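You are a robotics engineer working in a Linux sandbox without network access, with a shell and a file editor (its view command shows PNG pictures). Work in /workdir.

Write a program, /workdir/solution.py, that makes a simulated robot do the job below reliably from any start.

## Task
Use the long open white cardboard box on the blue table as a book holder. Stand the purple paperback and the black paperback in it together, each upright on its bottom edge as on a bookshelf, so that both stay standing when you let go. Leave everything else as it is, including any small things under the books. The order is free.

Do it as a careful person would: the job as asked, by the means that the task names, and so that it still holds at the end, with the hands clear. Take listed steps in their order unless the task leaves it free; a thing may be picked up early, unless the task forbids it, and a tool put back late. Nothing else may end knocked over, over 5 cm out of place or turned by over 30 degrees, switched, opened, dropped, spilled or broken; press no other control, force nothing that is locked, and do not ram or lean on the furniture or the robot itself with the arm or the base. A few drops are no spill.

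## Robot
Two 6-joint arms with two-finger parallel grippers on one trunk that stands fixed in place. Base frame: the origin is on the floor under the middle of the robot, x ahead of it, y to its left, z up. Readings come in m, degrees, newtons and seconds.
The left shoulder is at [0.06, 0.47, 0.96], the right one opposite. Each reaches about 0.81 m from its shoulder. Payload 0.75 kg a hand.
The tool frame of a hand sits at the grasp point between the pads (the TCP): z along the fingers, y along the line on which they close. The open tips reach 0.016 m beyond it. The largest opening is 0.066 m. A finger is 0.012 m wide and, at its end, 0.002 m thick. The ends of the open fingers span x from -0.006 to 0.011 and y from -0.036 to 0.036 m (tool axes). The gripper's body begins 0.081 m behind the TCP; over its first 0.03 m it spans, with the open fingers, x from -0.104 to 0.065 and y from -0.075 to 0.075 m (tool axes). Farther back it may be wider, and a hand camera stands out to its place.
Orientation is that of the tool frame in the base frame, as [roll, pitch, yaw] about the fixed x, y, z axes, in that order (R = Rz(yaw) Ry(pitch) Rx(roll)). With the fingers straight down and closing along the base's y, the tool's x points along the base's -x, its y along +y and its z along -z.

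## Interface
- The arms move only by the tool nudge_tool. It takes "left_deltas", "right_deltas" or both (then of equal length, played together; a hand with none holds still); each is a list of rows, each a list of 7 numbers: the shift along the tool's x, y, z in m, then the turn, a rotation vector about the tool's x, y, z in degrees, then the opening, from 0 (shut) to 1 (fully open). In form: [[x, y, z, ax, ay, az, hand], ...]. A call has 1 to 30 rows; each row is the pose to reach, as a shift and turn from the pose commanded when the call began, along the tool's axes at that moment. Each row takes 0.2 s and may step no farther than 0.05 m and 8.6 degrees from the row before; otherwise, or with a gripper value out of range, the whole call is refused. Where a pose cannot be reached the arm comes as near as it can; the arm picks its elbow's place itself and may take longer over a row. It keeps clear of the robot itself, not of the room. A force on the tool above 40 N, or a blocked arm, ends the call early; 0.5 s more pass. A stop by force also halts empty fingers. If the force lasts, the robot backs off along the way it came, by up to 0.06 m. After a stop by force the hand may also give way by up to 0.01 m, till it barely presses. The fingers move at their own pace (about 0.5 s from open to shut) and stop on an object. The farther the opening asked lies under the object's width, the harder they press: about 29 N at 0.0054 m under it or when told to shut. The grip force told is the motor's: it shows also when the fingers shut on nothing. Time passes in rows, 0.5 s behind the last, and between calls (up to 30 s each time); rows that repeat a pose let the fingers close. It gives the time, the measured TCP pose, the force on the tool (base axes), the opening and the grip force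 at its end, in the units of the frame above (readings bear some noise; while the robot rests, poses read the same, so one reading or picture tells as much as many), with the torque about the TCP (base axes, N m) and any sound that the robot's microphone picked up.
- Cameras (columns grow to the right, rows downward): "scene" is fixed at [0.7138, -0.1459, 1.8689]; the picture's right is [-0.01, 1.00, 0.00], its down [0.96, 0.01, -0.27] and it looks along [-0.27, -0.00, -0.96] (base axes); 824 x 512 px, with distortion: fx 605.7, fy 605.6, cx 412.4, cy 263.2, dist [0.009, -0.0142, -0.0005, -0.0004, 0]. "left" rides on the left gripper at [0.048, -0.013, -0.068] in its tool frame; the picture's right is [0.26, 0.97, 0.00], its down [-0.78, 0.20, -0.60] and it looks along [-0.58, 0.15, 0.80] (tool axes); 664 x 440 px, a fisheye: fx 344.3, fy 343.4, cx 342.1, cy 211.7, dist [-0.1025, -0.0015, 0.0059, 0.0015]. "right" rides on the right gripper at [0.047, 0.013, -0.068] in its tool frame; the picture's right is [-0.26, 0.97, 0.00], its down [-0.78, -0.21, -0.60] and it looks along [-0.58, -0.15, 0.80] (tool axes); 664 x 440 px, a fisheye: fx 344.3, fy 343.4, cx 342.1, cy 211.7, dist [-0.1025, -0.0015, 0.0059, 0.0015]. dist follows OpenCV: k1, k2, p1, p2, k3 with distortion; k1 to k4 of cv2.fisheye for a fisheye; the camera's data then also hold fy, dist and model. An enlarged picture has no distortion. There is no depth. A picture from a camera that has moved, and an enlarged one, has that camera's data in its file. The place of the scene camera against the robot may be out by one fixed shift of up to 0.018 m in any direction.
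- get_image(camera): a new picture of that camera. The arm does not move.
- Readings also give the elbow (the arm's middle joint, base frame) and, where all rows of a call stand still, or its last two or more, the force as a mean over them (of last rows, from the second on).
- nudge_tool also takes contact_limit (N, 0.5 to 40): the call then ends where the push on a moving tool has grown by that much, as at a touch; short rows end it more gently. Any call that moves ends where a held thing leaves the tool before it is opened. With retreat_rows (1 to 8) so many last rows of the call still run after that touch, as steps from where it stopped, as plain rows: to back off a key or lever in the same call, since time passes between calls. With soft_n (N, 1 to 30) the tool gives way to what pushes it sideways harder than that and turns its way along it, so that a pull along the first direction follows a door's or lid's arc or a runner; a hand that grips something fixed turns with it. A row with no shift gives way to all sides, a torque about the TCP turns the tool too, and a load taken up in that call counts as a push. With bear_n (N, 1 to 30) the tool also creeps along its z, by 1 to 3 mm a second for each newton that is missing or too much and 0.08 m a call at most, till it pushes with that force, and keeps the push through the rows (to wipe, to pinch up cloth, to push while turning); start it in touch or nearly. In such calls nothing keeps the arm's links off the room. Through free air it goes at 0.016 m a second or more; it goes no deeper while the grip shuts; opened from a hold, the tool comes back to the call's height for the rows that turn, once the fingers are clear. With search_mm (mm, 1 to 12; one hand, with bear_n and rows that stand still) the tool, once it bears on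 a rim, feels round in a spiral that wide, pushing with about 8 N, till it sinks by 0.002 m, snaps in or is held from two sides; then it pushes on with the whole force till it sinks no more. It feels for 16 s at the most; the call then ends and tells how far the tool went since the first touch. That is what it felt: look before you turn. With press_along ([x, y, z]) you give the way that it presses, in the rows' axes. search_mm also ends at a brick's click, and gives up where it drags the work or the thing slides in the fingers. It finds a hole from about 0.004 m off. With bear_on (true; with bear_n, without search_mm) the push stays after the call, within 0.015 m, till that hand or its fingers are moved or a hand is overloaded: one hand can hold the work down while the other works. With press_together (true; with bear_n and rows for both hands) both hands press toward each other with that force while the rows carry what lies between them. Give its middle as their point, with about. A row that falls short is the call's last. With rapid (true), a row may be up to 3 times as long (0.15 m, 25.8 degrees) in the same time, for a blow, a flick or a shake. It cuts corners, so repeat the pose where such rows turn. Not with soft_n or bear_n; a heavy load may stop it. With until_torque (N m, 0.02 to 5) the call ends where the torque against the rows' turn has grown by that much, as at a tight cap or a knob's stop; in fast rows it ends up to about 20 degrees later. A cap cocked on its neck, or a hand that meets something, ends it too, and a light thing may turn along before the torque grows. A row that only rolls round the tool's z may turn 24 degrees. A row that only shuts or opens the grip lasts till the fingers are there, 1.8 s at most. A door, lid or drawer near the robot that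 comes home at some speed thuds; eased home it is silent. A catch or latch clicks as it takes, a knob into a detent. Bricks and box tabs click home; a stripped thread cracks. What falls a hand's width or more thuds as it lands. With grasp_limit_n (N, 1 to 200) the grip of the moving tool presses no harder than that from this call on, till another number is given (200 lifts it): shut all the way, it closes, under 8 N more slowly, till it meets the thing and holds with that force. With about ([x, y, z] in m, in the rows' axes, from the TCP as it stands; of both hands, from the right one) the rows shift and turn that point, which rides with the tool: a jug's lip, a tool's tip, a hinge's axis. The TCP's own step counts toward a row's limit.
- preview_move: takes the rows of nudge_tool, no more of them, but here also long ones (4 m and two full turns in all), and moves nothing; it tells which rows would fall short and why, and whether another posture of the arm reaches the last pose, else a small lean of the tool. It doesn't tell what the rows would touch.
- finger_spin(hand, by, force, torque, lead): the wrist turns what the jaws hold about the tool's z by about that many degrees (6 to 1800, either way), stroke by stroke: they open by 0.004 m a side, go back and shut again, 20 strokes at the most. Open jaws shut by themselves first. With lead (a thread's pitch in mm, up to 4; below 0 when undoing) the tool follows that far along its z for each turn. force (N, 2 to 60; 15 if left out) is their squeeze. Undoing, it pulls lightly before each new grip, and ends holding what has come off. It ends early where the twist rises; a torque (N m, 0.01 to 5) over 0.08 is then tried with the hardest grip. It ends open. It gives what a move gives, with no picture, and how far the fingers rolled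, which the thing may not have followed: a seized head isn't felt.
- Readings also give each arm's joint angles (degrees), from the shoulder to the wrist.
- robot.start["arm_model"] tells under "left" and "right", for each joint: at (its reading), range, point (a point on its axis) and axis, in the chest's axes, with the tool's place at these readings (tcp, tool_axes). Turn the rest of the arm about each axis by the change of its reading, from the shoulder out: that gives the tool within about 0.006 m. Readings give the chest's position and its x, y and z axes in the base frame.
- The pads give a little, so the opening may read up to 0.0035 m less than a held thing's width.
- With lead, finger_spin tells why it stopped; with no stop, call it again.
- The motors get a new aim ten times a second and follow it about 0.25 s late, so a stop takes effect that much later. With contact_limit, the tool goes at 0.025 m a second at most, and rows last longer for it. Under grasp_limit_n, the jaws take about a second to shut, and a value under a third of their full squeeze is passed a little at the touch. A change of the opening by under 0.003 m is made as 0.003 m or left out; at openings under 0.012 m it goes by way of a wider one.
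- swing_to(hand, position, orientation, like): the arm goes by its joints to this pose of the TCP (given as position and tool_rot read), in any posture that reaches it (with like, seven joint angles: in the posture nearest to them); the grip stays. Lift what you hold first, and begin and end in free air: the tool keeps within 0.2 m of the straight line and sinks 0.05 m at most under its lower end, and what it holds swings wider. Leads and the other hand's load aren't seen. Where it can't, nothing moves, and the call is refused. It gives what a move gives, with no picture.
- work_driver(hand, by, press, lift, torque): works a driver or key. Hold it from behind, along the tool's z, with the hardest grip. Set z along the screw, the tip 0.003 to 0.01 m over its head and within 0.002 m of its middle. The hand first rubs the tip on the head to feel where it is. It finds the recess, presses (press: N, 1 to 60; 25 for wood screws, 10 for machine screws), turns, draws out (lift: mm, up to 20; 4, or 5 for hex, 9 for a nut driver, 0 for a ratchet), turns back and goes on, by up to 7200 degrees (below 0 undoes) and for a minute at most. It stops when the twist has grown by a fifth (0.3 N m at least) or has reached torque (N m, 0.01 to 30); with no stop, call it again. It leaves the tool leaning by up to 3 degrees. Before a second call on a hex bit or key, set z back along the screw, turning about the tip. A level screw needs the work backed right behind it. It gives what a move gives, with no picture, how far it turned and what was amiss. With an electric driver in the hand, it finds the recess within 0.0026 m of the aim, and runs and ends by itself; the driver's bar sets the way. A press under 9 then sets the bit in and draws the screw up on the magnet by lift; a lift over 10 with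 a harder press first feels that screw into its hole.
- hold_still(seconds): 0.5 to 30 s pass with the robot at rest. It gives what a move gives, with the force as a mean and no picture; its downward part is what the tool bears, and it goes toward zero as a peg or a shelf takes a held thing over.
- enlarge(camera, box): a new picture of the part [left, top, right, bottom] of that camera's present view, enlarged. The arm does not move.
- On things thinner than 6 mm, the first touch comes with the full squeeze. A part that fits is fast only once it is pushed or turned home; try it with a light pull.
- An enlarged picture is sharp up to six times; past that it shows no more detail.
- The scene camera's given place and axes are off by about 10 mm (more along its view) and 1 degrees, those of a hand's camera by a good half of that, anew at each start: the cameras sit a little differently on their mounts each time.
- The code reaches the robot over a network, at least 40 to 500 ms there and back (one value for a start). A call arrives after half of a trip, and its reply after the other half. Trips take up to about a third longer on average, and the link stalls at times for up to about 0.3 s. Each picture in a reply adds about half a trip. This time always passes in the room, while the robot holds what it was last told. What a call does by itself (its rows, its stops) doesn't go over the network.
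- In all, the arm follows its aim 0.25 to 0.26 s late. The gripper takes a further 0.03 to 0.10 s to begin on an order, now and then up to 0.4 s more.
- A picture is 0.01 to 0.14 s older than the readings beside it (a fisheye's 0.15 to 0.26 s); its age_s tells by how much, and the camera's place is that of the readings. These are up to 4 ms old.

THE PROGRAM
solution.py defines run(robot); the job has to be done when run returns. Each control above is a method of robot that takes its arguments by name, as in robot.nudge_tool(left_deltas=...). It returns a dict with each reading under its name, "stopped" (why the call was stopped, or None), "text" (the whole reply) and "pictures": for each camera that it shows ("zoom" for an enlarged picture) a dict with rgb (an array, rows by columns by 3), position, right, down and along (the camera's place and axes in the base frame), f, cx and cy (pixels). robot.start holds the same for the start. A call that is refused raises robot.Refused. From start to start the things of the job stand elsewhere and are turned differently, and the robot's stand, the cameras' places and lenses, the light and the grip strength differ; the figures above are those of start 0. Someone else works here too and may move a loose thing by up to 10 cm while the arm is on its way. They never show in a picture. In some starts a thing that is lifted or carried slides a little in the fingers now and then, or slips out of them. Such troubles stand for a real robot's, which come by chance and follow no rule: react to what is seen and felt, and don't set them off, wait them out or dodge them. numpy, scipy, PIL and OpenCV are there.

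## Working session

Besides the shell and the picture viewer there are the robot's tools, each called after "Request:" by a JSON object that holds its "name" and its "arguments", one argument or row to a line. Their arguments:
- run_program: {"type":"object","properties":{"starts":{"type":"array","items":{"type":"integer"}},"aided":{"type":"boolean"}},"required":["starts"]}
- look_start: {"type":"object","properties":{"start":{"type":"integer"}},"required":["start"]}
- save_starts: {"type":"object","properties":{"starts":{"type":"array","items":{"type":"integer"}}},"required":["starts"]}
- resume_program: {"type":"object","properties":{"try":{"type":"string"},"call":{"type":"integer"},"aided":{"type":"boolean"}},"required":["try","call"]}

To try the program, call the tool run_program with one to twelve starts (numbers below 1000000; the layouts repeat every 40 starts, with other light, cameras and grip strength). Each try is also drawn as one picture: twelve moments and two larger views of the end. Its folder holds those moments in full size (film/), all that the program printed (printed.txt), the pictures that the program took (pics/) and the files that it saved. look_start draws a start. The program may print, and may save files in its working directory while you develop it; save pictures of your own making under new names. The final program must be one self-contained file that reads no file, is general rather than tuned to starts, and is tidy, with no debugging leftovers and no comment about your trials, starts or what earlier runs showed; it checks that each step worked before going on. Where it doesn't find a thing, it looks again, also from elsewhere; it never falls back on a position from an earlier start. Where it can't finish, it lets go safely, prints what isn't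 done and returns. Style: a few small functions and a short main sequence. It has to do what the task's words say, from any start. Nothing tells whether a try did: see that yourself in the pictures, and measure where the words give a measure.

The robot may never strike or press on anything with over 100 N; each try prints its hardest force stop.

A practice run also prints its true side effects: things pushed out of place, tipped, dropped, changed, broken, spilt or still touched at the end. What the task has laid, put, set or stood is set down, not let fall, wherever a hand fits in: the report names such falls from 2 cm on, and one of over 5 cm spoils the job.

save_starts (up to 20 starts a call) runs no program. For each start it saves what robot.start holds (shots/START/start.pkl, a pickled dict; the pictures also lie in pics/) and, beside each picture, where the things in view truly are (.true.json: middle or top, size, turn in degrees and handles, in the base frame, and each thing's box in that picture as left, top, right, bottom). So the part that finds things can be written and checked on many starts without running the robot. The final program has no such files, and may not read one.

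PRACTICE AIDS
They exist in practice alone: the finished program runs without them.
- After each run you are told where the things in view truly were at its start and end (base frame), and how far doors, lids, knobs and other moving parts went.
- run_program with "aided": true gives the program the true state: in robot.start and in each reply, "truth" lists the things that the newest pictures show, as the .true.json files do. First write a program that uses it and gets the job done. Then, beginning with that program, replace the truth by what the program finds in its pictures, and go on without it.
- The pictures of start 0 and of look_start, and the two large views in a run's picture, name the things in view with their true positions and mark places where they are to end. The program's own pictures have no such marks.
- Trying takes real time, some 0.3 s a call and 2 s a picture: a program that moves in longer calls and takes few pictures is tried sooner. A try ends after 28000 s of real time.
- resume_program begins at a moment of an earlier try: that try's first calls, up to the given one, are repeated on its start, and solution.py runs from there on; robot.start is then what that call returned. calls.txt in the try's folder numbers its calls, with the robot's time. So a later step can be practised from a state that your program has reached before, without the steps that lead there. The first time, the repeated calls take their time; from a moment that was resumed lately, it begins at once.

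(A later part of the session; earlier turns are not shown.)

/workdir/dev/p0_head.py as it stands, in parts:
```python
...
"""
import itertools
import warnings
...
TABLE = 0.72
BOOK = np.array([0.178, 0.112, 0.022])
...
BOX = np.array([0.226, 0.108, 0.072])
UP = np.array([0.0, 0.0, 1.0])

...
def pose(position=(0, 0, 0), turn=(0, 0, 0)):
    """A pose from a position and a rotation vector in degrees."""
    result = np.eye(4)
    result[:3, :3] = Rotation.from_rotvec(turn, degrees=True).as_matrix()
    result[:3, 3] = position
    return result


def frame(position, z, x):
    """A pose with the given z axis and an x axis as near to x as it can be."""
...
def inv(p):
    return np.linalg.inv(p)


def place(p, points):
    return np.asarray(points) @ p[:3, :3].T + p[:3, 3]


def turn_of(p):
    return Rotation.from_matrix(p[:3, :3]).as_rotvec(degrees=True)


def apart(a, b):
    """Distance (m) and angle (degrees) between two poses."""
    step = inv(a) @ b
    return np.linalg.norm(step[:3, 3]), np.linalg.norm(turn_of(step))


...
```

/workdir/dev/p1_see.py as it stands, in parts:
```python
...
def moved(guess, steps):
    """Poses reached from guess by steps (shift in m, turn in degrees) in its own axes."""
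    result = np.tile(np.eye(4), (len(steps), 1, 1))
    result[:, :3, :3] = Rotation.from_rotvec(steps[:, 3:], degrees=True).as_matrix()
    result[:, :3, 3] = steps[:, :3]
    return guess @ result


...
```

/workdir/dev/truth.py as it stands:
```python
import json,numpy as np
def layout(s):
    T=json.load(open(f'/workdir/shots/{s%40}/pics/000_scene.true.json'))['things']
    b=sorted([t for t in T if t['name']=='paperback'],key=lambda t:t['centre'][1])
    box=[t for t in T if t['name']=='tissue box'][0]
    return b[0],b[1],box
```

```bash
cd /workdir/dev; cat > p3_arm.py <<'E'


# ---------------------------------------------------------------- the arms

class Trouble(Exception):
    """A step that did not work."""


def block(low, high):
    return np.array(list(itertools.product(*zip(low, high))), float)


def fingers(width):
    """Corners of both fingers, in the tool frame, at that opening."""
    one = np.vstack([block((-0.006, 0, 0.016), (0.011, 0.003, 0.016)), block((-0.03, 0, -0.081), (0.03, 0.03, -0.06))])
    return [(one + (0, width / 2, 0)) * (1, sign, 1) for sign in (1, -1)]


PALM = [block((-0.03, -0.075, -0.125), (0.025, 0.075, -0.081)), block((-0.115, -0.022, -0.135), (-0.02, 0.022, -0.08)),
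        block((0.02, -0.025, -0.1), (0.062, 0.025, -0.056)), block((-0.03, -0.03, -0.24), (0.03, 0.03, -0.125))]
BOOK_CORNERS = block(-BOOK / 2, BOOK / 2)


def filled(parts):
    """The corners of convex parts and the points midway between them."""
    return np.unique(np.vstack([((p[:, None] + p) / 2).reshape(-1, 3) for p in parts]).round(3), axis=0)


HAND_POINTS = filled([*PALM, block((-0.006, -0.04, -0.06), (0.011, 0.04, 0.016))])


def between(start, end, step=0.02, angle=4.0):
    """Poses on the straight way from start to end, without the start."""
    distance, turn = apart(start, end)
    shares = np.linspace(0, 1, 1 + int(np.ceil(max(distance / step, turn / angle, 1))))[1:]
    change = inv(start) @ end
    return moved(start, np.outer(shares, [*change[:3, 3], *turn_of(change)]))


class Arm:
    """One arm: its readings, its kinematics and its moves."""

    LINKS, BEND = (0.3059, 0.3, 0.1997), 11.31
    LOW, HIGH = np.array([[-175, -104, 2, -175, -105, -175], [175, 70, 178, 175, 126, 175]])

    def __init__(self, robot, side, readings):
        self.robot, self.side, self.readings = robot, side, readings
        self.sign = 1 if side == "left" else -1
        self.shoulder = np.array([0.06, 0.47 * self.sign, 0.96])
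        self.mirror = np.array([-self.sign, 1, 1, -self.sign, 1, -self.sign])
        self.opening = 1.0
        self.held = None

    @property
    def tool(self):
        turn = Rotation.from_euler("xyz", self.readings[self.side + "_tool_rot"], degrees=True)
        return pose(self.readings[self.side + "_position"], turn.as_rotvec(degrees=True))

    @property
    def joints(self):
        return np.delete(self.readings[self.side + "_joint angles"], 2)

    @property
    def width(self):
        return self.readings[self.side + "_gripper_width"]

    def points(self, joints):
        """Points on the hand, the forearm and the held book for each row of joint angles."""
        tools, elbows = self.forward(joints)
        local = HAND_POINTS if self.held is None else np.vstack([HAND_POINTS, place(self.held, filled([BOOK_CORNERS]))])
        hand = local @ tools[:, :3, :3].transpose(0, 2, 1) + tools[:, None, :3, 3]
        wrists = tools[:, :3, 3] - self.LINKS[2] * tools[:, :3, 2]
        return np.concatenate([hand, np.linspace(elbows, wrists, 8, axis=1)], 1)

    def forward(self, joints):
        """The tool's pose and the elbow's place for each row of joint angles."""
        q = np.atleast_2d(joints) * self.mirror
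        upper = Rotation.from_euler("ZY", q[:, :2] + (0, self.BEND), degrees=True)
        fore = Rotation.from_euler("ZY", np.column_stack([q[:, 0], q[:, 1] + q[:, 2]]), degrees=True)
        hand = fore * Rotation.from_euler("ZYZ", q[:, 3:], degrees=True)
        elbows = self.shoulder + upper.apply(self.LINKS[0] * UP)
        tools = np.tile(np.eye(4), (len(q), 1, 1))
        tools[:, :3, :3] = hand.as_matrix()
        tools[:, :3, 3] = elbows + fore.apply(self.LINKS[1] * UP) + hand.apply(self.LINKS[2] * UP)
        return tools, elbows

    def inverse(self, tools, flip):
        """Joint angles for each tool pose, with the wrist bent one way or the other."""
        upper, fore, hand = self.LINKS
        x, y, z = (tools[:, :3, 3] - hand * tools[:, :3, 2] - self.shoulder).T
        elbow = np.arccos(np.clip((x * x + y * y + z * z - upper ** 2 - fore ** 2) / (2 * upper * fore), -1, 1))
        lean = np.arctan2(np.hypot(x, y), z) - np.arctan2(fore * np.sin(elbow), upper + fore * np.cos(elbow))
        waist = np.arctan2(y, x)
        m = Rotation.from_euler("ZY", np.column_stack([waist, lean + elbow])).inv().as_matrix() @ tools[:, :3, :3]
        wrist = (np.arctan2(flip * m[:, 1, 2], flip * m[:, 0, 2]), flip * np.arccos(np.clip(m[:, 2, 2], -1, 1)),
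                 np.arctan2(flip * m[:, 2, 1], -flip * m[:, 2, 0]))
        angles = np.degrees(np.column_stack([waist, lean, elbow, *wrist]))
        return (angles + (0, -self.BEND, self.BEND, 0, 0, 0)) * self.mirror

    def strain(self, stations):
        """How near to its limits the arm comes on straight ways through these poses.

        Gives that measure (1 at the limit of what is safe) and the joint angles at the first pose.
        """
        tools = np.concatenate([stations[:1], *map(between, stations, stations[1:])])
        results = []
        for flip in (1, -1):
            q = self.inverse(tools, flip)
            room = np.minimum(q - self.LOW, self.HIGH - q).min()
            jump = np.abs(np.diff(q, axis=0)).max(initial=0)
            measures = ((70 - q[:, 2].min()) / 36, (25 - room) / 20, jump / 40, (25 - np.abs(q[:, 4]).min()) / 20)
            results.append((max(0, *measures) + np.abs(q[0, [3, 5]]).sum() / 2000, q[0]))
        return min(results, key=lambda result: result[0])

    def call(self, control, **arguments):
        """Run one control of the robot; a stop or a refusal is a Trouble."""
        try:
            reply = getattr(self.robot, control)(**arguments)
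        except self.robot.Refused as refusal:
            raise Trouble(f"the {self.side} arm refused a move: {refusal}") from refusal
        self.readings.update(reply)
        if reply["stopped"]:
            raise Trouble(f"the {self.side} arm stopped: {reply['stopped']}")

    def shift(self, target, step=0.02):
        """Move straight by as much as the target lies from the tool."""
        start = self.tool
        way = between(start, target, step)
        for first in range(0, len(way), 30):
            steps = inv(way[first - 1] if first else start) @ way[first:first + 30]
            rows = [[*s[:3, 3].tolist(), *turn_of(s).tolist(), self.opening] for s in steps]
            self.call("nudge_tool", **{self.side + "_deltas": rows})

    def go(self, target, step=0.02, tries=3):
        """Move straight to the target, and again for what the soft joints fell short."""
        for _ in range(tries):
            self.shift(target, step)
            distance, angle = apart(self.tool, target)
            if distance < 0.0025 and angle < 0.8:
                return

    def set_fingers(self, opening, rows=3):
        openings = np.linspace(self.opening, opening, rows + 1)[1:].tolist()
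        self.opening = opening
        self.call("nudge_tool", **{self.side + "_deltas": [[0, 0, 0, 0, 0, 0, o] for o in [*openings, opening]]})

    def travel(self, stations, obstacles):
        """Swing through free air to the first of these poses, in a posture that suits them all."""
        start, goal = self.joints, self.strain(stations)[1]
        for end in self.route(start, goal, obstacles):
            for joints in np.linspace(start, end, 1 + int(np.ceil(np.abs(end - start).max() / 45)))[1:]:
                tool = self.forward(joints)[0][0]
                self.call("swing_to", hand=self.side, position=tool[:3, 3].tolist(), like=np.insert(joints, 2, 0).tolist(),
                          orientation=Rotation.from_matrix(tool[:3, :3]).as_euler("xyz", degrees=True).tolist())
            start = end

    def route(self, start, goal, obstacles):
        """Joint angles to pass through so that all stays high and clear of the obstacles' points."""
        tree = cKDTree(obstacles)
        random = np.random.default_rng(0)
        noise = random.normal(size=(250, 6)) * (15, 25, 25, 40, 40, 40) * np.linspace(0, 1, 250)[:, None]
        vias = np.clip((start + goal) / 2 + noise, self.LOW + 10, self.HIGH - 10)
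        vias[:, 2] = np.maximum(vias[:, 2], 35)
        lengths = sum(np.linalg.norm((vias - end) * (2, 2, 2, 1, 1, 1), axis=1) for end in (start, goal))
        for via in vias[np.argsort(lengths)]:
            points = self.points(np.vstack([np.linspace(start, via, 14), np.linspace(via, goal, 14)]))
            nearest = tree.query(points, distance_upper_bound=0.07)[0]
            room = np.minimum(points[..., 2] - FREE_AIR, nearest - 0.07).min(1)
            if np.all(room >= np.minimum(0, np.linspace(room[0], room[-1], len(room))) - 0.005):
                return via, goal
        raise Trouble(f"no free way for the {self.side} arm")
E
sed -i 's/^UP = np.array/FREE_AIR = 0.89\nUP = np.array/' p0_head.py
cat > p4_plan.py <<'E'


# ---------------------------------------------------------------- grips and plans

def grip(sign, slant, offset=0.0):
    """The tool in a book's frame, slanting in over one top corner, with a finger on each cover."""
    cos, sin = np.cos(np.radians(slant)), np.sin(np.radians(slant))
    along = np.array([cos, -sign * sin, 0])
    tips = np.array([0.028 - BOOK[0] / 2, sign * offset, 0])
    return frame(tips - 0.016 * along, along, (sin, sign * cos, 0))


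def raised(p, height):
    return pose(height * UP) @ p


def backed(tool, distance):
    return tool @ pose((0, 0, -distance))


def dipped(tool, angle):
    """The tool with its fingers pointing lower by that angle."""
    axis = np.cross(UP, tool[:3, 2])
    return tool @ pose(turn=angle * (axis / np.linalg.norm(axis)) @ tool[:3, :3])


def taking_stations(book, hold):
    """Tool poses for a lying book: looking from above, before it, round it, and lifted."""
    tool = book @ hold
    above = dipped(tool @ pose(turn=(0, 25, 0)), 32)
    eye = above[:3, :3] @ (0.048, 0, -0.068) + above[:3, :3] @ (-0.58, 0, 0.8) * 0.25
    above[:3, 3] = book[:3, 3] - eye + 0.02 * UP
    tool = raised(dipped(tool, 5), 0.007)
    return [above, raised(backed(tool, 0.085), 0.012), tool, raised(tool, 0.19)]


def standing_at(box, along, across, way, sign):
    """An upright book in the box whose held corner points against the box's way * x."""
    return box @ frame((along, across, 0.0025 + BOOK[0] / 2), (0, way * sign, 0), -UP)


def placing_stations(goal, hold):
    """Tool poses for standing a book: short of the box, over it, in it, drawn back and up."""
    tool = goal @ hold
    back = -tool[:3, 2] * (1, 1, 0) / np.linalg.norm(tool[:2, 2])
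    away = backed(tool, 0.09)
    return [pose(0.09 * back + 0.19 * UP) @ tool, raised(tool, 0.1), tool, away, pose(0.04 * back + 0.09 * UP) @ away]
E
cat > t_plan.py <<'E'
exec(open('p0_head.py').read()+open('p1_see.py').read()+open('p3_arm.py').read()+open('p4_plan.py').read())
from truth import *; import pickle,time
np.set_printoptions(suppress=True,linewidth=200,precision=3)
d=pickle.load(open('../shots/0/start.pkl','rb'))
A=[Arm(None,k,d) for k in('left','right')]
print(apart(A[0].forward(A[0].joints)[0][0],A[0].tool),A[1].inverse(A[1].tool[None],1),A[1].joints,len(HAND_POINTS))
for s in (0,1,4,7,21):
    T=layout(s)
    for a,t,h in((A[1],T[0],-7.7),(A[0],T[1],-4.3)):
        b=pose(t['centre'],(0,0,h))
        for sl in(30,45,60):
            st=taking_stations(b,grip(a.sign,sl));c,q=a.strain(st)
            print(s,a.side,sl,round(c,2),q.round(),a.inverse(np.array(st),np.sign(q[4]))[2].round(),a.points(q)[0][:,2].min().round(3))
for s in range(40):
    T=layout(s);box=pose((*T[2]['centre'][:2],TABLE),(0,0,T[2]['yaw']));o=[]
    for a in A:
        for far in(1,-1):
            r=min((a.strain(placing_stations(standing_at(box,far*way*0.035,v,way,a.sign),grip(a.sign,sl)))[0],sl,way,v) for way in(1,-1) for v in(0.025,-0.025) for sl in(30,45,60))
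            o.append('%.2f/%d'%r[:2])
    print(s,o)
E
python3 t_plan.py
```

```text
(np.float64(0.0003523703266156657), np.float64(0.17022265288667798)) [[-38.397   4.383 103.085   0.124  74.795 -38.409]] [-38.4   4.5 102.9   0.1  74.9 -38.4] 134
0 right 30 0.45 [  44.   11.  135.   74.  -40. -130.] [ 42.  47. 123.  20. -76. -93.] 0.847
0 right 45 0.56 [  28.    9.  138.   30.  -27. -109.] [ 32.  47. 124.  -6. -77. -89.] 0.847
0 right 60 0.24 [ 13.  12. 133. -29. -25. -71.] [ 22.  48. 121. -31. -75. -84.] 0.847
0 left 30 0.82 [  5.   4. 146.  -7. -28. -86.] [  8.  46. 134. -26. -86. -90.] 0.847
0 left 45 0.27 [ -9.  10. 137. 123.  33. 123.] [ -1.  47. 128. 129.  81.  94.] 0.847
0 left 60 0.26 [-15.  19. 121. -87. -44. -41.] [ -6.  48. 117. -72. -80. -76.] 0.847
1 right 30 0.4 [  30.   12.  133.   59.  -33. -125.] [ 29.  48. 121.   7. -73. -91.] 0.847
1 right 45 0.27 [ 15.  13. 132.   6. -23. -94.] [ 20.  48. 119. -19. -73. -86.] 0.847
1 right 60 0.27 [  3.  17. 124. -53. -26. -54.] [ 11.  49. 113. -43. -72. -78.] 0.847
1 left 30 0.39 [ 14.  11. 134.  11. -24. -97.] [ 16.  47. 122. -19. -75. -87.] 0.847
1 left 45 0.23 [  2.  16. 126. -48. -26. -57.] [  8.  49. 116. -44. -74. -80.] 0.847
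1 left 60 0.38 [ -6.  24. 112. -85. -37. -35.] [  2.  51. 106. -66. -75. -70.] 0.847
4 right 30 0.27 [  52.    7.  142. -102.   45.   53.] [  49.   47.  130. -153.   82.   88.] 0.847
4 right 45 1.03 [  34.    3.  147.   37.  -32. -110.] [ 37.  46. 133.   0. -84. -90.] 0.847
4 right 60 0.58 [ 16.   6. 143. 159.  28. 103.] [ 26.  47. 130. 153.  82.  92.] 0.847
4 left 30 1.32 [  7.  -3. 156.  -4. -31. -88.] [ 10.  48. 143. -24. -95. -94.] 0.847
4 left 45 0.28 [-10.   4. 147. 125.  36. 118.] [ -1.  47. 137. 130.  87.  87.] 0.847
4 left 60 0.24 [-18.  13. 132.  96.  46. 133.] [ -7.  47. 128. 108.  83.  95.] 0.847
7 right 30 1.17 [  32.   -2.  155. -128.   38.   65.] [  31.   47.  142. -171.   94.   91.] 0.847
7 right 45 1.27 [  8.  -2. 154.  -7. -31. -86.] [ 16.  47. 141. -21. -93. -93.] 0.847
7 right 60 0.28 [ -8.   5. 145. 124.  36. 120.] [  5.  46. 135. 132.  86.  89.] 0.847
7 left 30 1.27 [  34.    2.  149.   41.  -33. -112.] [ 34.  46. 136.  -0. -88. -90.] 0.847
7 left 45 0.77 [ 15.   4. 146. -17. -29. -80.] [ 22.  46. 134. -28. -85. -90.] 0.847
7 left 60 0.26 [  2.  11. 135. 117.  35. 126.] [ 13.  47. 127. 128.  81.  95.] 0.847
21 right 30 0.61 [  21.   10.  137.   44.  -30. -116.] [ 21.  47. 125.  -1. -77. -90.] 0.847
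21 right 45 0.32 [  5.  11. 134. -14. -24. -80.] [ 11.  47. 122. -27. -76. -85.] 0.847
21 right 60 0.26 [ -6.  18. 123. -65. -31. -48.] [  3.  49. 115. -51. -75. -77.] 0.847
21 left 30 0.32 [  24.   13.  131.   31.  -24. -111.] [ 24.  48. 119. -10. -72. -88.] 0.847
21 left 45 0.26 [ 10.  17. 125. -33. -22. -67.] [ 16.  49. 114. -36. -71. -80.] 0.847
21 left 60 0.39 [  1.  24. 112. -78. -32. -37.] [ 10.  52. 105. -59. -72. -70.] 0.847
0 ['0.22/60', '0.12/45', '0.68/60', '0.27/60']
1 ['0.17/60', '0.14/45', '1.67/30', '1.67/30']
2 ['1.64/30', '0.68/60', '1.68/30', '1.68/30']
3 ['1.69/30', '1.69/30', '1.34/60', '0.33/60']
4 ['0.14/60', '0.14/60', '0.18/60', '0.12/45']
5 ['0.51/45', '0.33/30', '1.69/30', '1.69/30']
6 ['0.69/60', '0.46/60', '0.17/60', '0.12/45']
7 ['1.67/30', '1.67/30', '0.11/30', '0.12/30']
8 ['0.72/60', '0.25/45', '1.69/30', '1.69/30']
9 ['0.54/60', '0.14/45', '1.69/30', '1.69/30']
10 ['0.75/45', '0.25/45', '1.69/30', '1.69/30']
11 ['1.68/30', '1.68/30', '0.13/45', '0.11/30']
12 ['0.11/30', '0.12/30', '1.67/30', '1.55/60']
13 ['0.12/45', '0.12/30', '0.33/60', '0.14/60']
14 ['1.66/30', '1.66/30', '0.84/60', '0.19/60']
15 ['0.26/60', '0.12/45', '1.68/30', '1.68/30']
16 ['1.69/30', '1.69/30', '0.47/45', '0.29/30']
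17 ['1.67/30', '1.67/30', '0.60/60', '0.21/60']
18 ['1.39/60', '0.23/60', '0.66/60', '0.67/60']
19 ['1.09/60', '0.90/60', '1.30/60', '0.23/60']
20 ['0.63/45', '0.35/45', '0.73/60', '1.38/60']
21 ['1.03/60', '0.34/45', '1.69/30', '1.69/30']
22 ['1.13/60', '0.45/60', '0.97/60', '0.26/60']
23 ['1.69/30', '1.69/30', '0.15/45', '0.09/30']
24 ['0.56/60', '0.17/60', '1.68/30', '1.69/30']
25 ['0.44/60', '0.45/60', '0.16/60', '0.14/45']
26 ['1.69/30', '1.69/30', '0.32/30', '0.09/30']
27 ['0.11/30', '0.11/30', '1.68/30', '1.68/30']
28 ['1.65/30', '0.54/60', '0.28/60', '0.35/60']
29 ['1.68/30', '1.68/30', '0.12/45', '0.11/30']
30 ['0.12/45', '0.11/30', '1.69/30', '1.69/30']
31 ['0.49/60', '0.17/60', '0.36/60', '0.35/60']
32 ['1.66/30', '0.63/60', '1.67/30', '1.16/60']
33 ['0.13/45', '0.12/30', '1.68/30', '1.68/30']
34 ['1.69/30', '1.69/30', '0.53/60', '0.11/45']
35 ['1.69/30', '1.69/30', '0.28/45', '0.09/30']
36 ['1.68/30', '1.69/30', '0.09/30', '0.10/30']
37 ['1.68/30', '1.69/30', '0.27/60', '0.13/45']
38 ['1.19/60', '1.69/30', '0.13/45', '0.11/30']
39 ['0.99/60', '0.26/60', '1.69/30', '1.69/30']
```

```bash
cd /workdir/dev; cat > p4_plan.py <<'E'


# ---------------------------------------------------------------- grips and plans

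def grip(arm, slant):
    """The tool in a book's frame, slanting in over one top corner, with a finger on each cover."""
    cos, sin = np.cos(np.radians(slant)), np.sin(np.radians(slant))
    along = np.array([cos, -arm.sign * sin, 0])
    tips = np.array([0.029 - BOOK[0] / 2, 0.02 * arm.sign, 0])
    return frame(tips - 0.016 * along, along, (sin, arm.sign * cos, 0))


def raised(p, height):
    return pose(height * UP) @ p


def backed(tool, distance):
    return tool @ pose((0, 0, -distance))


def dipped(tool, angle):
    """The tool with its fingers pointing lower by that angle."""
    axis = np.cross(UP, tool[:3, 2])
    return tool @ pose(turn=angle * (axis / np.linalg.norm(axis)) @ tool[:3, :3])


def overlooking(book, hold):
    """The tool's pose from which its camera shows the whole of a lying book."""
    tool = dipped(book @ hold @ pose(turn=(0, 20, 0)), 36)
    tool[:3, 3] = book[:3, 3] - tool[:3, :3] @ (-0.11, 0, 0.15) + 0.025 * UP
    return tool


def taking_stations(book, hold):
    """Tool poses for a lying book: above it, before it, round it, and lifted."""
    tool = raised(dipped(book @ hold, 5), 0.007)
    before = raised(backed(tool, 0.085), 0.012)
    return [raised(before, 0.1), before, tool, raised(tool, 0.17)]


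def standing_at(box, along, across, way, arm):
    """An upright book in the box, for an arm that reaches in along way times the box's x."""
    return box @ frame((along, across, FLOOR + BOOK[0] / 2), (0, way * arm.sign, 0), -UP)


def placing_stations(goal, hold):
    """Tool poses for standing a book: short of the box, over it, in it, drawn back and up."""
    tool = goal @ hold
    back = -tool[:3, 2] * (1, 1, 0) / np.linalg.norm(tool[:2, 2])
    away = backed(tool, 0.08)
    return [pose(0.09 * back + 0.195 * UP) @ tool, raised(tool, 0.1), tool, away, pose(0.04 * back + 0.09 * UP) @ away]


Plan = collections.namedtuple("Plan", "cost taker take_slant placer place_slant slot")


def best_plan(arms, book, box, slots):
    """The easiest way to bring a lying book to one of the slots (along, across, way)."""
    takes = [(arm.strain(taking_stations(book, grip(arm, slant)))[0], arm, slant) for arm in arms for slant in SLANTS]
    places = [(arm.strain(placing_stations(standing_at(box, *slot, arm), grip(arm, slant)))[0], arm, slant, slot)
              for arm in arms for slant in SLANTS for slot in slots]
    plans = []
    for (take, taker, take_slant), (stand, placer, place_slant, slot) in itertools.product(takes, places):
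        possible = take_slant == place_slant if taker is placer else take_slant >= 60 and place_slant >= 45
        if possible:
            cost = take ** 4 + stand ** 4 + 0.8 * (taker is not placer) + (abs(place_slant - 55) + abs(take_slant - 55)) / 300
            plans.append(Plan(cost, taker, take_slant, placer, place_slant, slot))
    return min(plans, key=lambda plan: plan.cost)
E
sed -i 's/^import itertools/import collections\nimport itertools/; s/^FREE_AIR = 0.89/FLOOR = 0.0025\nFREE_AIR = 0.89\nSLANTS = (30, 45, 60, 75)/' p0_head.py
cat > t_plan.py <<'E'
exec(open('p0_head.py').read()+open('p1_see.py').read()+open('p3_arm.py').read()+open('p4_plan.py').read())
from truth import *; import pickle,time
np.set_printoptions(suppress=True,linewidth=200,precision=3)
d=pickle.load(open('../shots/0/start.pkl','rb'))
A=[Arm(None,k,d) for k in('left','right')]
for s in (0,1,7):
    T=layout(s)
    for a,t,h in((A[1],T[0],-7.7),(A[0],T[1],-4.3)):
        b=pose(t['centre'],(0,0,h))
        for sl in SLANTS:
            st=taking_stations(b,grip(a,sl));c,q=a.strain(st);c2,q2=a.strain([overlooking(b,grip(a,sl))])
            print(s,a.side,sl,round(c,2),q.round(),a.inverse(np.array(st),np.sign(q[4]))[2].round(),round(c2,2),q2.round(),a.points(q2)[0][:,2].min().round(3))
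f=lambda p:'%.2f %s%d>%s%d %s'%(p.cost,p.taker.side[0],p.take_slant,p.placer.side[0],p.place_slant,p.slot)
for s in range(40):
    T=layout(s);box=pose((*T[2]['centre'][:2],TABLE),(0,0,T[2]['yaw']));t0=time.time()
    B=[pose(T[0]['centre'],(0,0,-7.7)),pose(T[1]['centre'],(0,0,-4.3))]
    first=[best_plan(A,b,box,[(0,v,w) for v in(.025,-.025) for w in(1,-1)]) for b in B]
    o=[]
    for i in(0,1):
        o.append(f(first[i])+' then '+f(best_plan(A,B[1-i],box,[(-0.035*w,-first[i].slot[1],w) for w in(1,-1)])))
    print(s,' | '.join(o),round(time.time()-t0,1))
E
python3 t_plan.py
```

```text
0 right 30 0.56 [ 46.  16. 149.  25. -71. -96.] [ 39.  47. 126.  17. -78. -92.] 0.07 [  37.    2.  137. -105.   29.   39.] 0.87
0 right 45 0.64 [ 25.  15. 151. -13. -71. -87.] [ 28.  47. 127.  -9. -79. -89.] 0.63 [ 20.   3. 137.  10. -13. -98.] 0.87
0 right 60 0.24 [  8.  18. 143. 133.  72. 104.] [ 19.  47. 123. 145.  77.  96.] 0.22 [  7.   9. 127. -70. -22. -37.] 0.87
0 right 75 0.28 [ -1.  24. 129. -73. -76. -64.] [ 12.  49. 114. -58. -76. -76.] 0.06 [ -0.  19. 112. -98. -37. -22.] 0.87
0 left 30 0.27 [ -9.  14. 155. 135.  77.  98.] [  4.  46. 134. 150.  86.  90.] 0.34 [ -3.  -1. 142. -47. -19. -55.] 0.87
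0 left 45 0.21 [-21.  18. 142. 107.  79. 109.] [ -5.  47. 127. 125.  81.  95.] 0.06 [-14.   8. 129. -87. -33. -33.] 0.87
0 left 60 0.29 [-24.  25. 125.  89.  85. 119.] [ -9.  49. 116. 105.  81. 105.] 0.07 [ -17.   19.  112. -105.  -48.  -25.] 0.87
0 left 75 0.46 [-23.  34. 107.  78.  94. 128.] [-11.  52. 103.  88.  85. 115.] 0.07 [ -17.   31.   91. -117.  -62.  -20.] 0.87
1 right 30 0.47 [ 28.  17. 147.   6. -69. -92.] [ 26.  47. 123.   4. -75. -91.] 0.36 [  23.    5.  133. -122.   19.   46.] 0.87
1 right 45 0.32 [  9.  18. 144. -30. -69. -81.] [ 16.  48. 121. -22. -75. -86.] 0.65 [  8.   8. 129. -36. -13. -60.] 0.87
1 right 60 0.27 [ -3.  22. 133. -60. -72. -68.] [  8.  49. 114. -46. -73. -78.] 0.06 [ -2.  16. 117. -88. -27. -24.] 0.87
1 right 75 0.42 [ -9.  29. 117. -81. -78. -56.] [  3.  52. 104. -68. -75. -68.] 0.06 [  -7.   26.   99. -108.  -43.  -15.] 0.87
1 left 30 0.39 [  5.  17. 146. -31. -70. -81.] [ 13.  47. 123. -22. -76. -86.] 0.66 [  7.   6. 131. -27. -13. -68.] 0.87
1 left 45 0.25 [ -8.  22. 134. -61. -72. -69.] [  4.  49. 116. -47. -75. -79.] 0.06 [ -4.  14. 120. -84. -26. -27.] 0.87
1 left 60 0.39 [-13.  29. 118. -82. -79. -57.] [ -1.  51. 106. -69. -76. -69.] 0.06 [  -9.   24.  102. -106.  -42.  -17.] 0.87
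1 left 75 0.63 [-14.  38.  98. -96. -89. -46.] [ -3.  56.  92. -86. -82. -58.] 0.06 [ -10.   37.   79. -118.  -59.  -12.] 0.87
7 right 30 1.44 [  29.   11.  169. -173.   85.   90.] [  26.   48.  144. -176.   97.   91.] 0.31 [  20.  -13.  155.   46.  -20. -123.] 0.87
7 right 45 0.68 [ -5.  12. 164. 138.  82.  93.] [ 11.  47. 142. 154.  94.  86.] 0.26 [ -2.  -8. 150. -48. -21. -55.] 0.87
7 right 60 0.25 [-19.  15. 151. 107.  81. 103.] [  0.  46. 136. 128.  86.  88.] 0.06 [-13.   2. 137. -85. -36. -37.] 0.87
7 right 75 0.21 [-22.  21. 135.  89.  85. 114.] [ -5.  47. 126. 107.  83.  97.] 0.07 [ -17.   14.  120. -104.  -49.  -30.] 0.87
7 left 30 1.34 [ 27.  12. 162.  -7. -79. -89.] [ 30.  47. 138.  -4. -90. -90.] 0.46 [  24.   -7.  148.   28.  -17. -111.] 0.87
7 left 45 0.27 [  4.  14. 155. 133.  77.  98.] [ 17.  46. 135. 148.  86.  89.] 0.22 [  7.  -1. 141. -57. -22. -48.] 0.87
7 left 60 0.23 [ -7.  19. 142. 106.  79. 109.] [  9.  47. 127. 124.  82.  95.] 0.06 [ -2.   9. 127. -91. -36. -31.] 0.87
7 left 75 0.29 [-10.  26. 125.  88.  85. 119.] [  5.  49. 116. 104.  81. 105.] 0.07 [  -5.   20.  109. -108.  -50.  -25.] 0.87
0 0.05 r60>r60 (0, 0.025, 1) then 0.04 l60>l60 (0.035, -0.025, -1) | 0.04 l60>l60 (0, 0.025, -1) then 0.77 r75>r75 (-0.035, -0.025, 1) 0.1
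1 0.84 r60>l60 (0, -0.025, 1) then 0.06 l60>l60 (-0.035, 0.025, 1) | 0.06 l60>l60 (0, -0.025, 1) then 0.84 r60>l60 (-0.035, 0.025, 1) 0.1
2 1.15 r60>l60 (0, 0.025, 1) then 0.10 l60>l60 (-0.035, -0.025, 1) | 0.37 l60>l60 (0, 0.025, 1) then 0.88 r60>l60 (-0.035, -0.025, 1) 0.1
3 0.05 r60>r60 (0, -0.025, -1) then 0.84 l60>r60 (0.035, 0.025, -1) | 0.85 l60>r60 (0, -0.025, -1) then 0.04 r60>r60 (0.035, 0.025, -1) 0.1
4 0.04 r60>r60 (0, -0.025, 1) then 0.04 l60>l60 (0.035, 0.025, -1) | 0.04 l60>l60 (0, 0.025, -1) then 0.04 r60>r60 (-0.035, -0.025, 1) 0.1
5 0.88 r60>l45 (0, -0.025, -1) then 0.26 l45>l45 (0.035, 0.025, -1) | 0.10 l45>l45 (0, -0.025, -1) then 1.02 r60>l75 (0.035, 0.025, -1) 0.1
6 0.04 r60>r60 (0, -0.025, 1) then 0.08 l60>l60 (-0.035, 0.025, 1) | 0.10 l60>l60 (0, 0.025, 1) then 0.04 r60>r60 (-0.035, -0.025, 1) 0.1
7 0.04 r60>r60 (0, -0.025, -1) then 0.84 l60>r60 (0.035, 0.025, -1) | 0.84 l60>r60 (0, -0.025, -1) then 0.04 r60>r60 (0.035, 0.025, -1) 0.1
8 0.89 r60>l45 (0, -0.025, 1) then 0.07 l45>l45 (-0.035, 0.025, 1) | 0.11 l45>l45 (0, -0.025, 1) then 0.85 r60>l45 (-0.035, 0.025, 1) 0.1
9 0.86 r60>l45 (0, -0.025, -1) then 0.05 l60>l60 (0.035, 0.025, -1) | 0.06 l60>l60 (0, 0.025, -1) then 0.86 r60>l45 (0.035, -0.025, -1) 0.1
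10 0.85 r60>l45 (0, -0.025, 1) then 0.15 l45>l45 (-0.035, 0.025, 1) | 0.07 l45>l45 (0, -0.025, 1) then 0.93 r60>l45 (-0.035, 0.025, 1) 0.1
11 0.04 r60>r60 (0, -0.025, -1) then 0.84 l60>r60 (0.035, 0.025, -1) | 0.84 l60>r60 (0, -0.025, -1) then 0.04 r60>r60 (0.035, 0.025, -1) 0.1
12 0.84 r60>l60 (0, 0.025, -1) then 0.04 l60>l60 (0.035, -0.025, -1) | 0.04 l60>l60 (0, 0.025, -1) then 0.84 r60>l60 (0.035, -0.025, -1) 0.1
13 0.04 r60>r60 (0, 0.025, 1) then 0.04 l60>l60 (0.035, -0.025, -1) | 0.04 l60>l60 (0, -0.025, -1) then 0.04 r60>r60 (-0.035, 0.025, 1) 0.1
14 0.05 r60>r60 (0, 0.025, -1) then 0.95 l60>r60 (0.035, -0.025, -1) | 0.87 l60>r60 (0, 0.025, -1) then 0.13 r60>r60 (0.035, -0.025, -1) 0.1
15 0.84 r60>l60 (0, 0.025, -1) then 0.04 l60>l60 (0.035, -0.025, -1) | 0.04 l60>l60 (0, 0.025, -1) then 0.84 r60>l60 (0.035, -0.025, -1) 0.1
16 0.08 r45>r45 (0, -0.025, -1) then 0.99 l60>r75 (0.035, 0.025, -1) | 0.87 l60>r45 (0, -0.025, -1) then 0.25 r75>r75 (0.035, 0.025, -1) 0.1
17 0.04 r60>r60 (0, -0.025, -1) then 1.32 l60>r60 (0.035, 0.025, -1) | 0.84 l60>r60 (0, -0.025, -1) then 0.52 r60>r60 (0.035, 0.025, -1) 0.1
18 0.24 r75>r75 (0, -0.025, 1) then 0.04 l60>l60 (-0.035, 0.025, 1) | 0.06 l60>l60 (0, 0.025, 1) then 0.23 r75>r75 (-0.035, -0.025, 1) 0.1
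19 0.06 r60>r60 (0, 0.025, -1) then 0.49 l75>l75 (0.035, -0.025, -1) | 0.63 l75>l75 (0, -0.025, -1) then 0.04 r60>r60 (0.035, 0.025, -1) 0.1
20 0.86 r60>l45 (0, 0.025, -1) then 0.20 l45>l45 (0.035, -0.025, -1) | 0.08 l45>l45 (0, 0.025, -1) then 0.98 r60>l45 (0.035, -0.025, -1) 0.1
21 0.94 r60>l45 (0, 0.025, 1) then 0.07 l45>l45 (-0.035, -0.025, 1) | 0.16 l45>l45 (0, 0.025, 1) then 0.86 r60>l45 (-0.035, -0.025, 1) 0.1
22 0.06 r60>r60 (0, 0.025, -1) then 0.05 l60>l60 (0.035, -0.025, -1) | 0.13 l60>l60 (0, -0.025, -1) then 0.04 r60>r60 (0.035, 0.025, -1) 0.1
23 0.10 r45>r45 (0, 0.025, -1) then 0.89 l60>r75 (0.035, -0.025, -1) | 0.89 l60>r45 (0, 0.025, -1) then 0.14 r75>r75 (0.035, -0.025, -1) 0.1
24 0.84 r60>l60 (0, -0.025, 1) then 0.04 l60>l60 (-0.035, 0.025, 1) | 0.04 l60>l60 (0, -0.025, 1) then 0.84 r60>l60 (-0.035, 0.025, 1) 0.1
25 0.04 r60>r60 (0, 0.025, 1) then 0.84 l60>r60 (-0.035, -0.025, 1) | 0.08 l60>l60 (0, 0.025, 1) then 0.04 r60>r60 (-0.035, -0.025, 1) 0.1
26 0.18 r75>r75 (0, 0.025, 1) then 1.00 l60>r75 (-0.035, -0.025, 1) | 0.93 l60>r75 (0, 0.025, 1) then 0.25 r75>r75 (-0.035, -0.025, 1) 0.1
27 0.84 r60>l60 (0, 0.025, -1) then 0.04 l60>l60 (0.035, -0.025, -1) | 0.04 l60>l60 (0, 0.025, -1) then 0.84 r60>l60 (0.035, -0.025, -1) 0.1
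28 0.05 r60>r60 (0, 0.025, -1) then 0.04 l60>l60 (0.035, -0.025, -1) | 0.34 l60>l60 (0, -0.025, -1) then 0.07 r60>r60 (0.035, 0.025, -1) 0.1
29 0.04 r60>r60 (0, 0.025, 1) then 0.84 l60>r60 (-0.035, -0.025, 1) | 0.84 l60>r60 (0, 0.025, 1) then 0.04 r60>r60 (-0.035, -0.025, 1) 0.1
30 0.84 r60>l60 (0, -0.025, 1) then 0.04 l60>l60 (-0.035, 0.025, 1) | 0.04 l60>l60 (0, -0.025, 1) then 0.84 r60>l60 (-0.035, 0.025, 1) 0.1
31 0.06 r60>r60 (0, -0.025, -1) then 0.06 l60>l60 (-0.035, 0.025, 1) | 0.06 l60>l60 (0, -0.025, 1) then 0.82 r75>r75 (0.035, 0.025, -1) 0.1
32 1.21 r75>r75 (0, -0.025, -1) then 1.56 l75>l75 (-0.035, 0.025, 1) | 0.43 l60>l60 (0, -0.025, 1) then 2.16 r60>l75 (-0.035, 0.025, 1) 0.1
33 0.84 r60>l60 (0, -0.025, 1) then 0.04 l60>l60 (-0.035, 0.025, 1) | 0.04 l60>l60 (0, -0.025, 1) then 0.84 r60>l60 (-0.035, 0.025, 1) 0.1
34 0.04 r60>r60 (0, 0.025, -1) then 0.86 l60>r45 (0.035, -0.025, -1) | 0.84 l60>r60 (0, 0.025, -1) then 0.07 r45>r45 (0.035, -0.025, -1) 0.1
35 0.14 r75>r75 (0, 0.025, -1) then 0.92 l60>r75 (0.035, -0.025, -1) | 0.89 l60>r75 (0, 0.025, -1) then 0.17 r75>r75 (0.035, -0.025, -1) 0.1
36 0.07 r60>r60 (0, -0.025, 1) then 0.89 l60>r75 (-0.035, 0.025, 1) | 0.86 l60>r60 (0, -0.025, 1) then 0.14 r75>r75 (-0.035, 0.025, 1) 0.1
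37 0.04 r60>r60 (0, -0.025, 1) then 0.84 l60>r60 (-0.035, 0.025, 1) | 0.84 l60>r60 (0, -0.025, 1) then 0.04 r60>r60 (-0.035, 0.025, 1) 0.1
38 0.04 r60>r60 (0, -0.025, -1) then 0.84 l60>r60 (0.035, 0.025, -1) | 0.84 l60>r60 (0, -0.025, -1) then 0.04 r60>r60 (0.035, 0.025, -1) 0.1
39 0.84 r60>l60 (0, 0.025, -1) then 0.06 l60>l60 (0.035, -0.025, -1) | 0.06 l60>l60 (0, 0.025, -1) then 0.84 r60>l60 (0.035, -0.025, -1) 0.1
```

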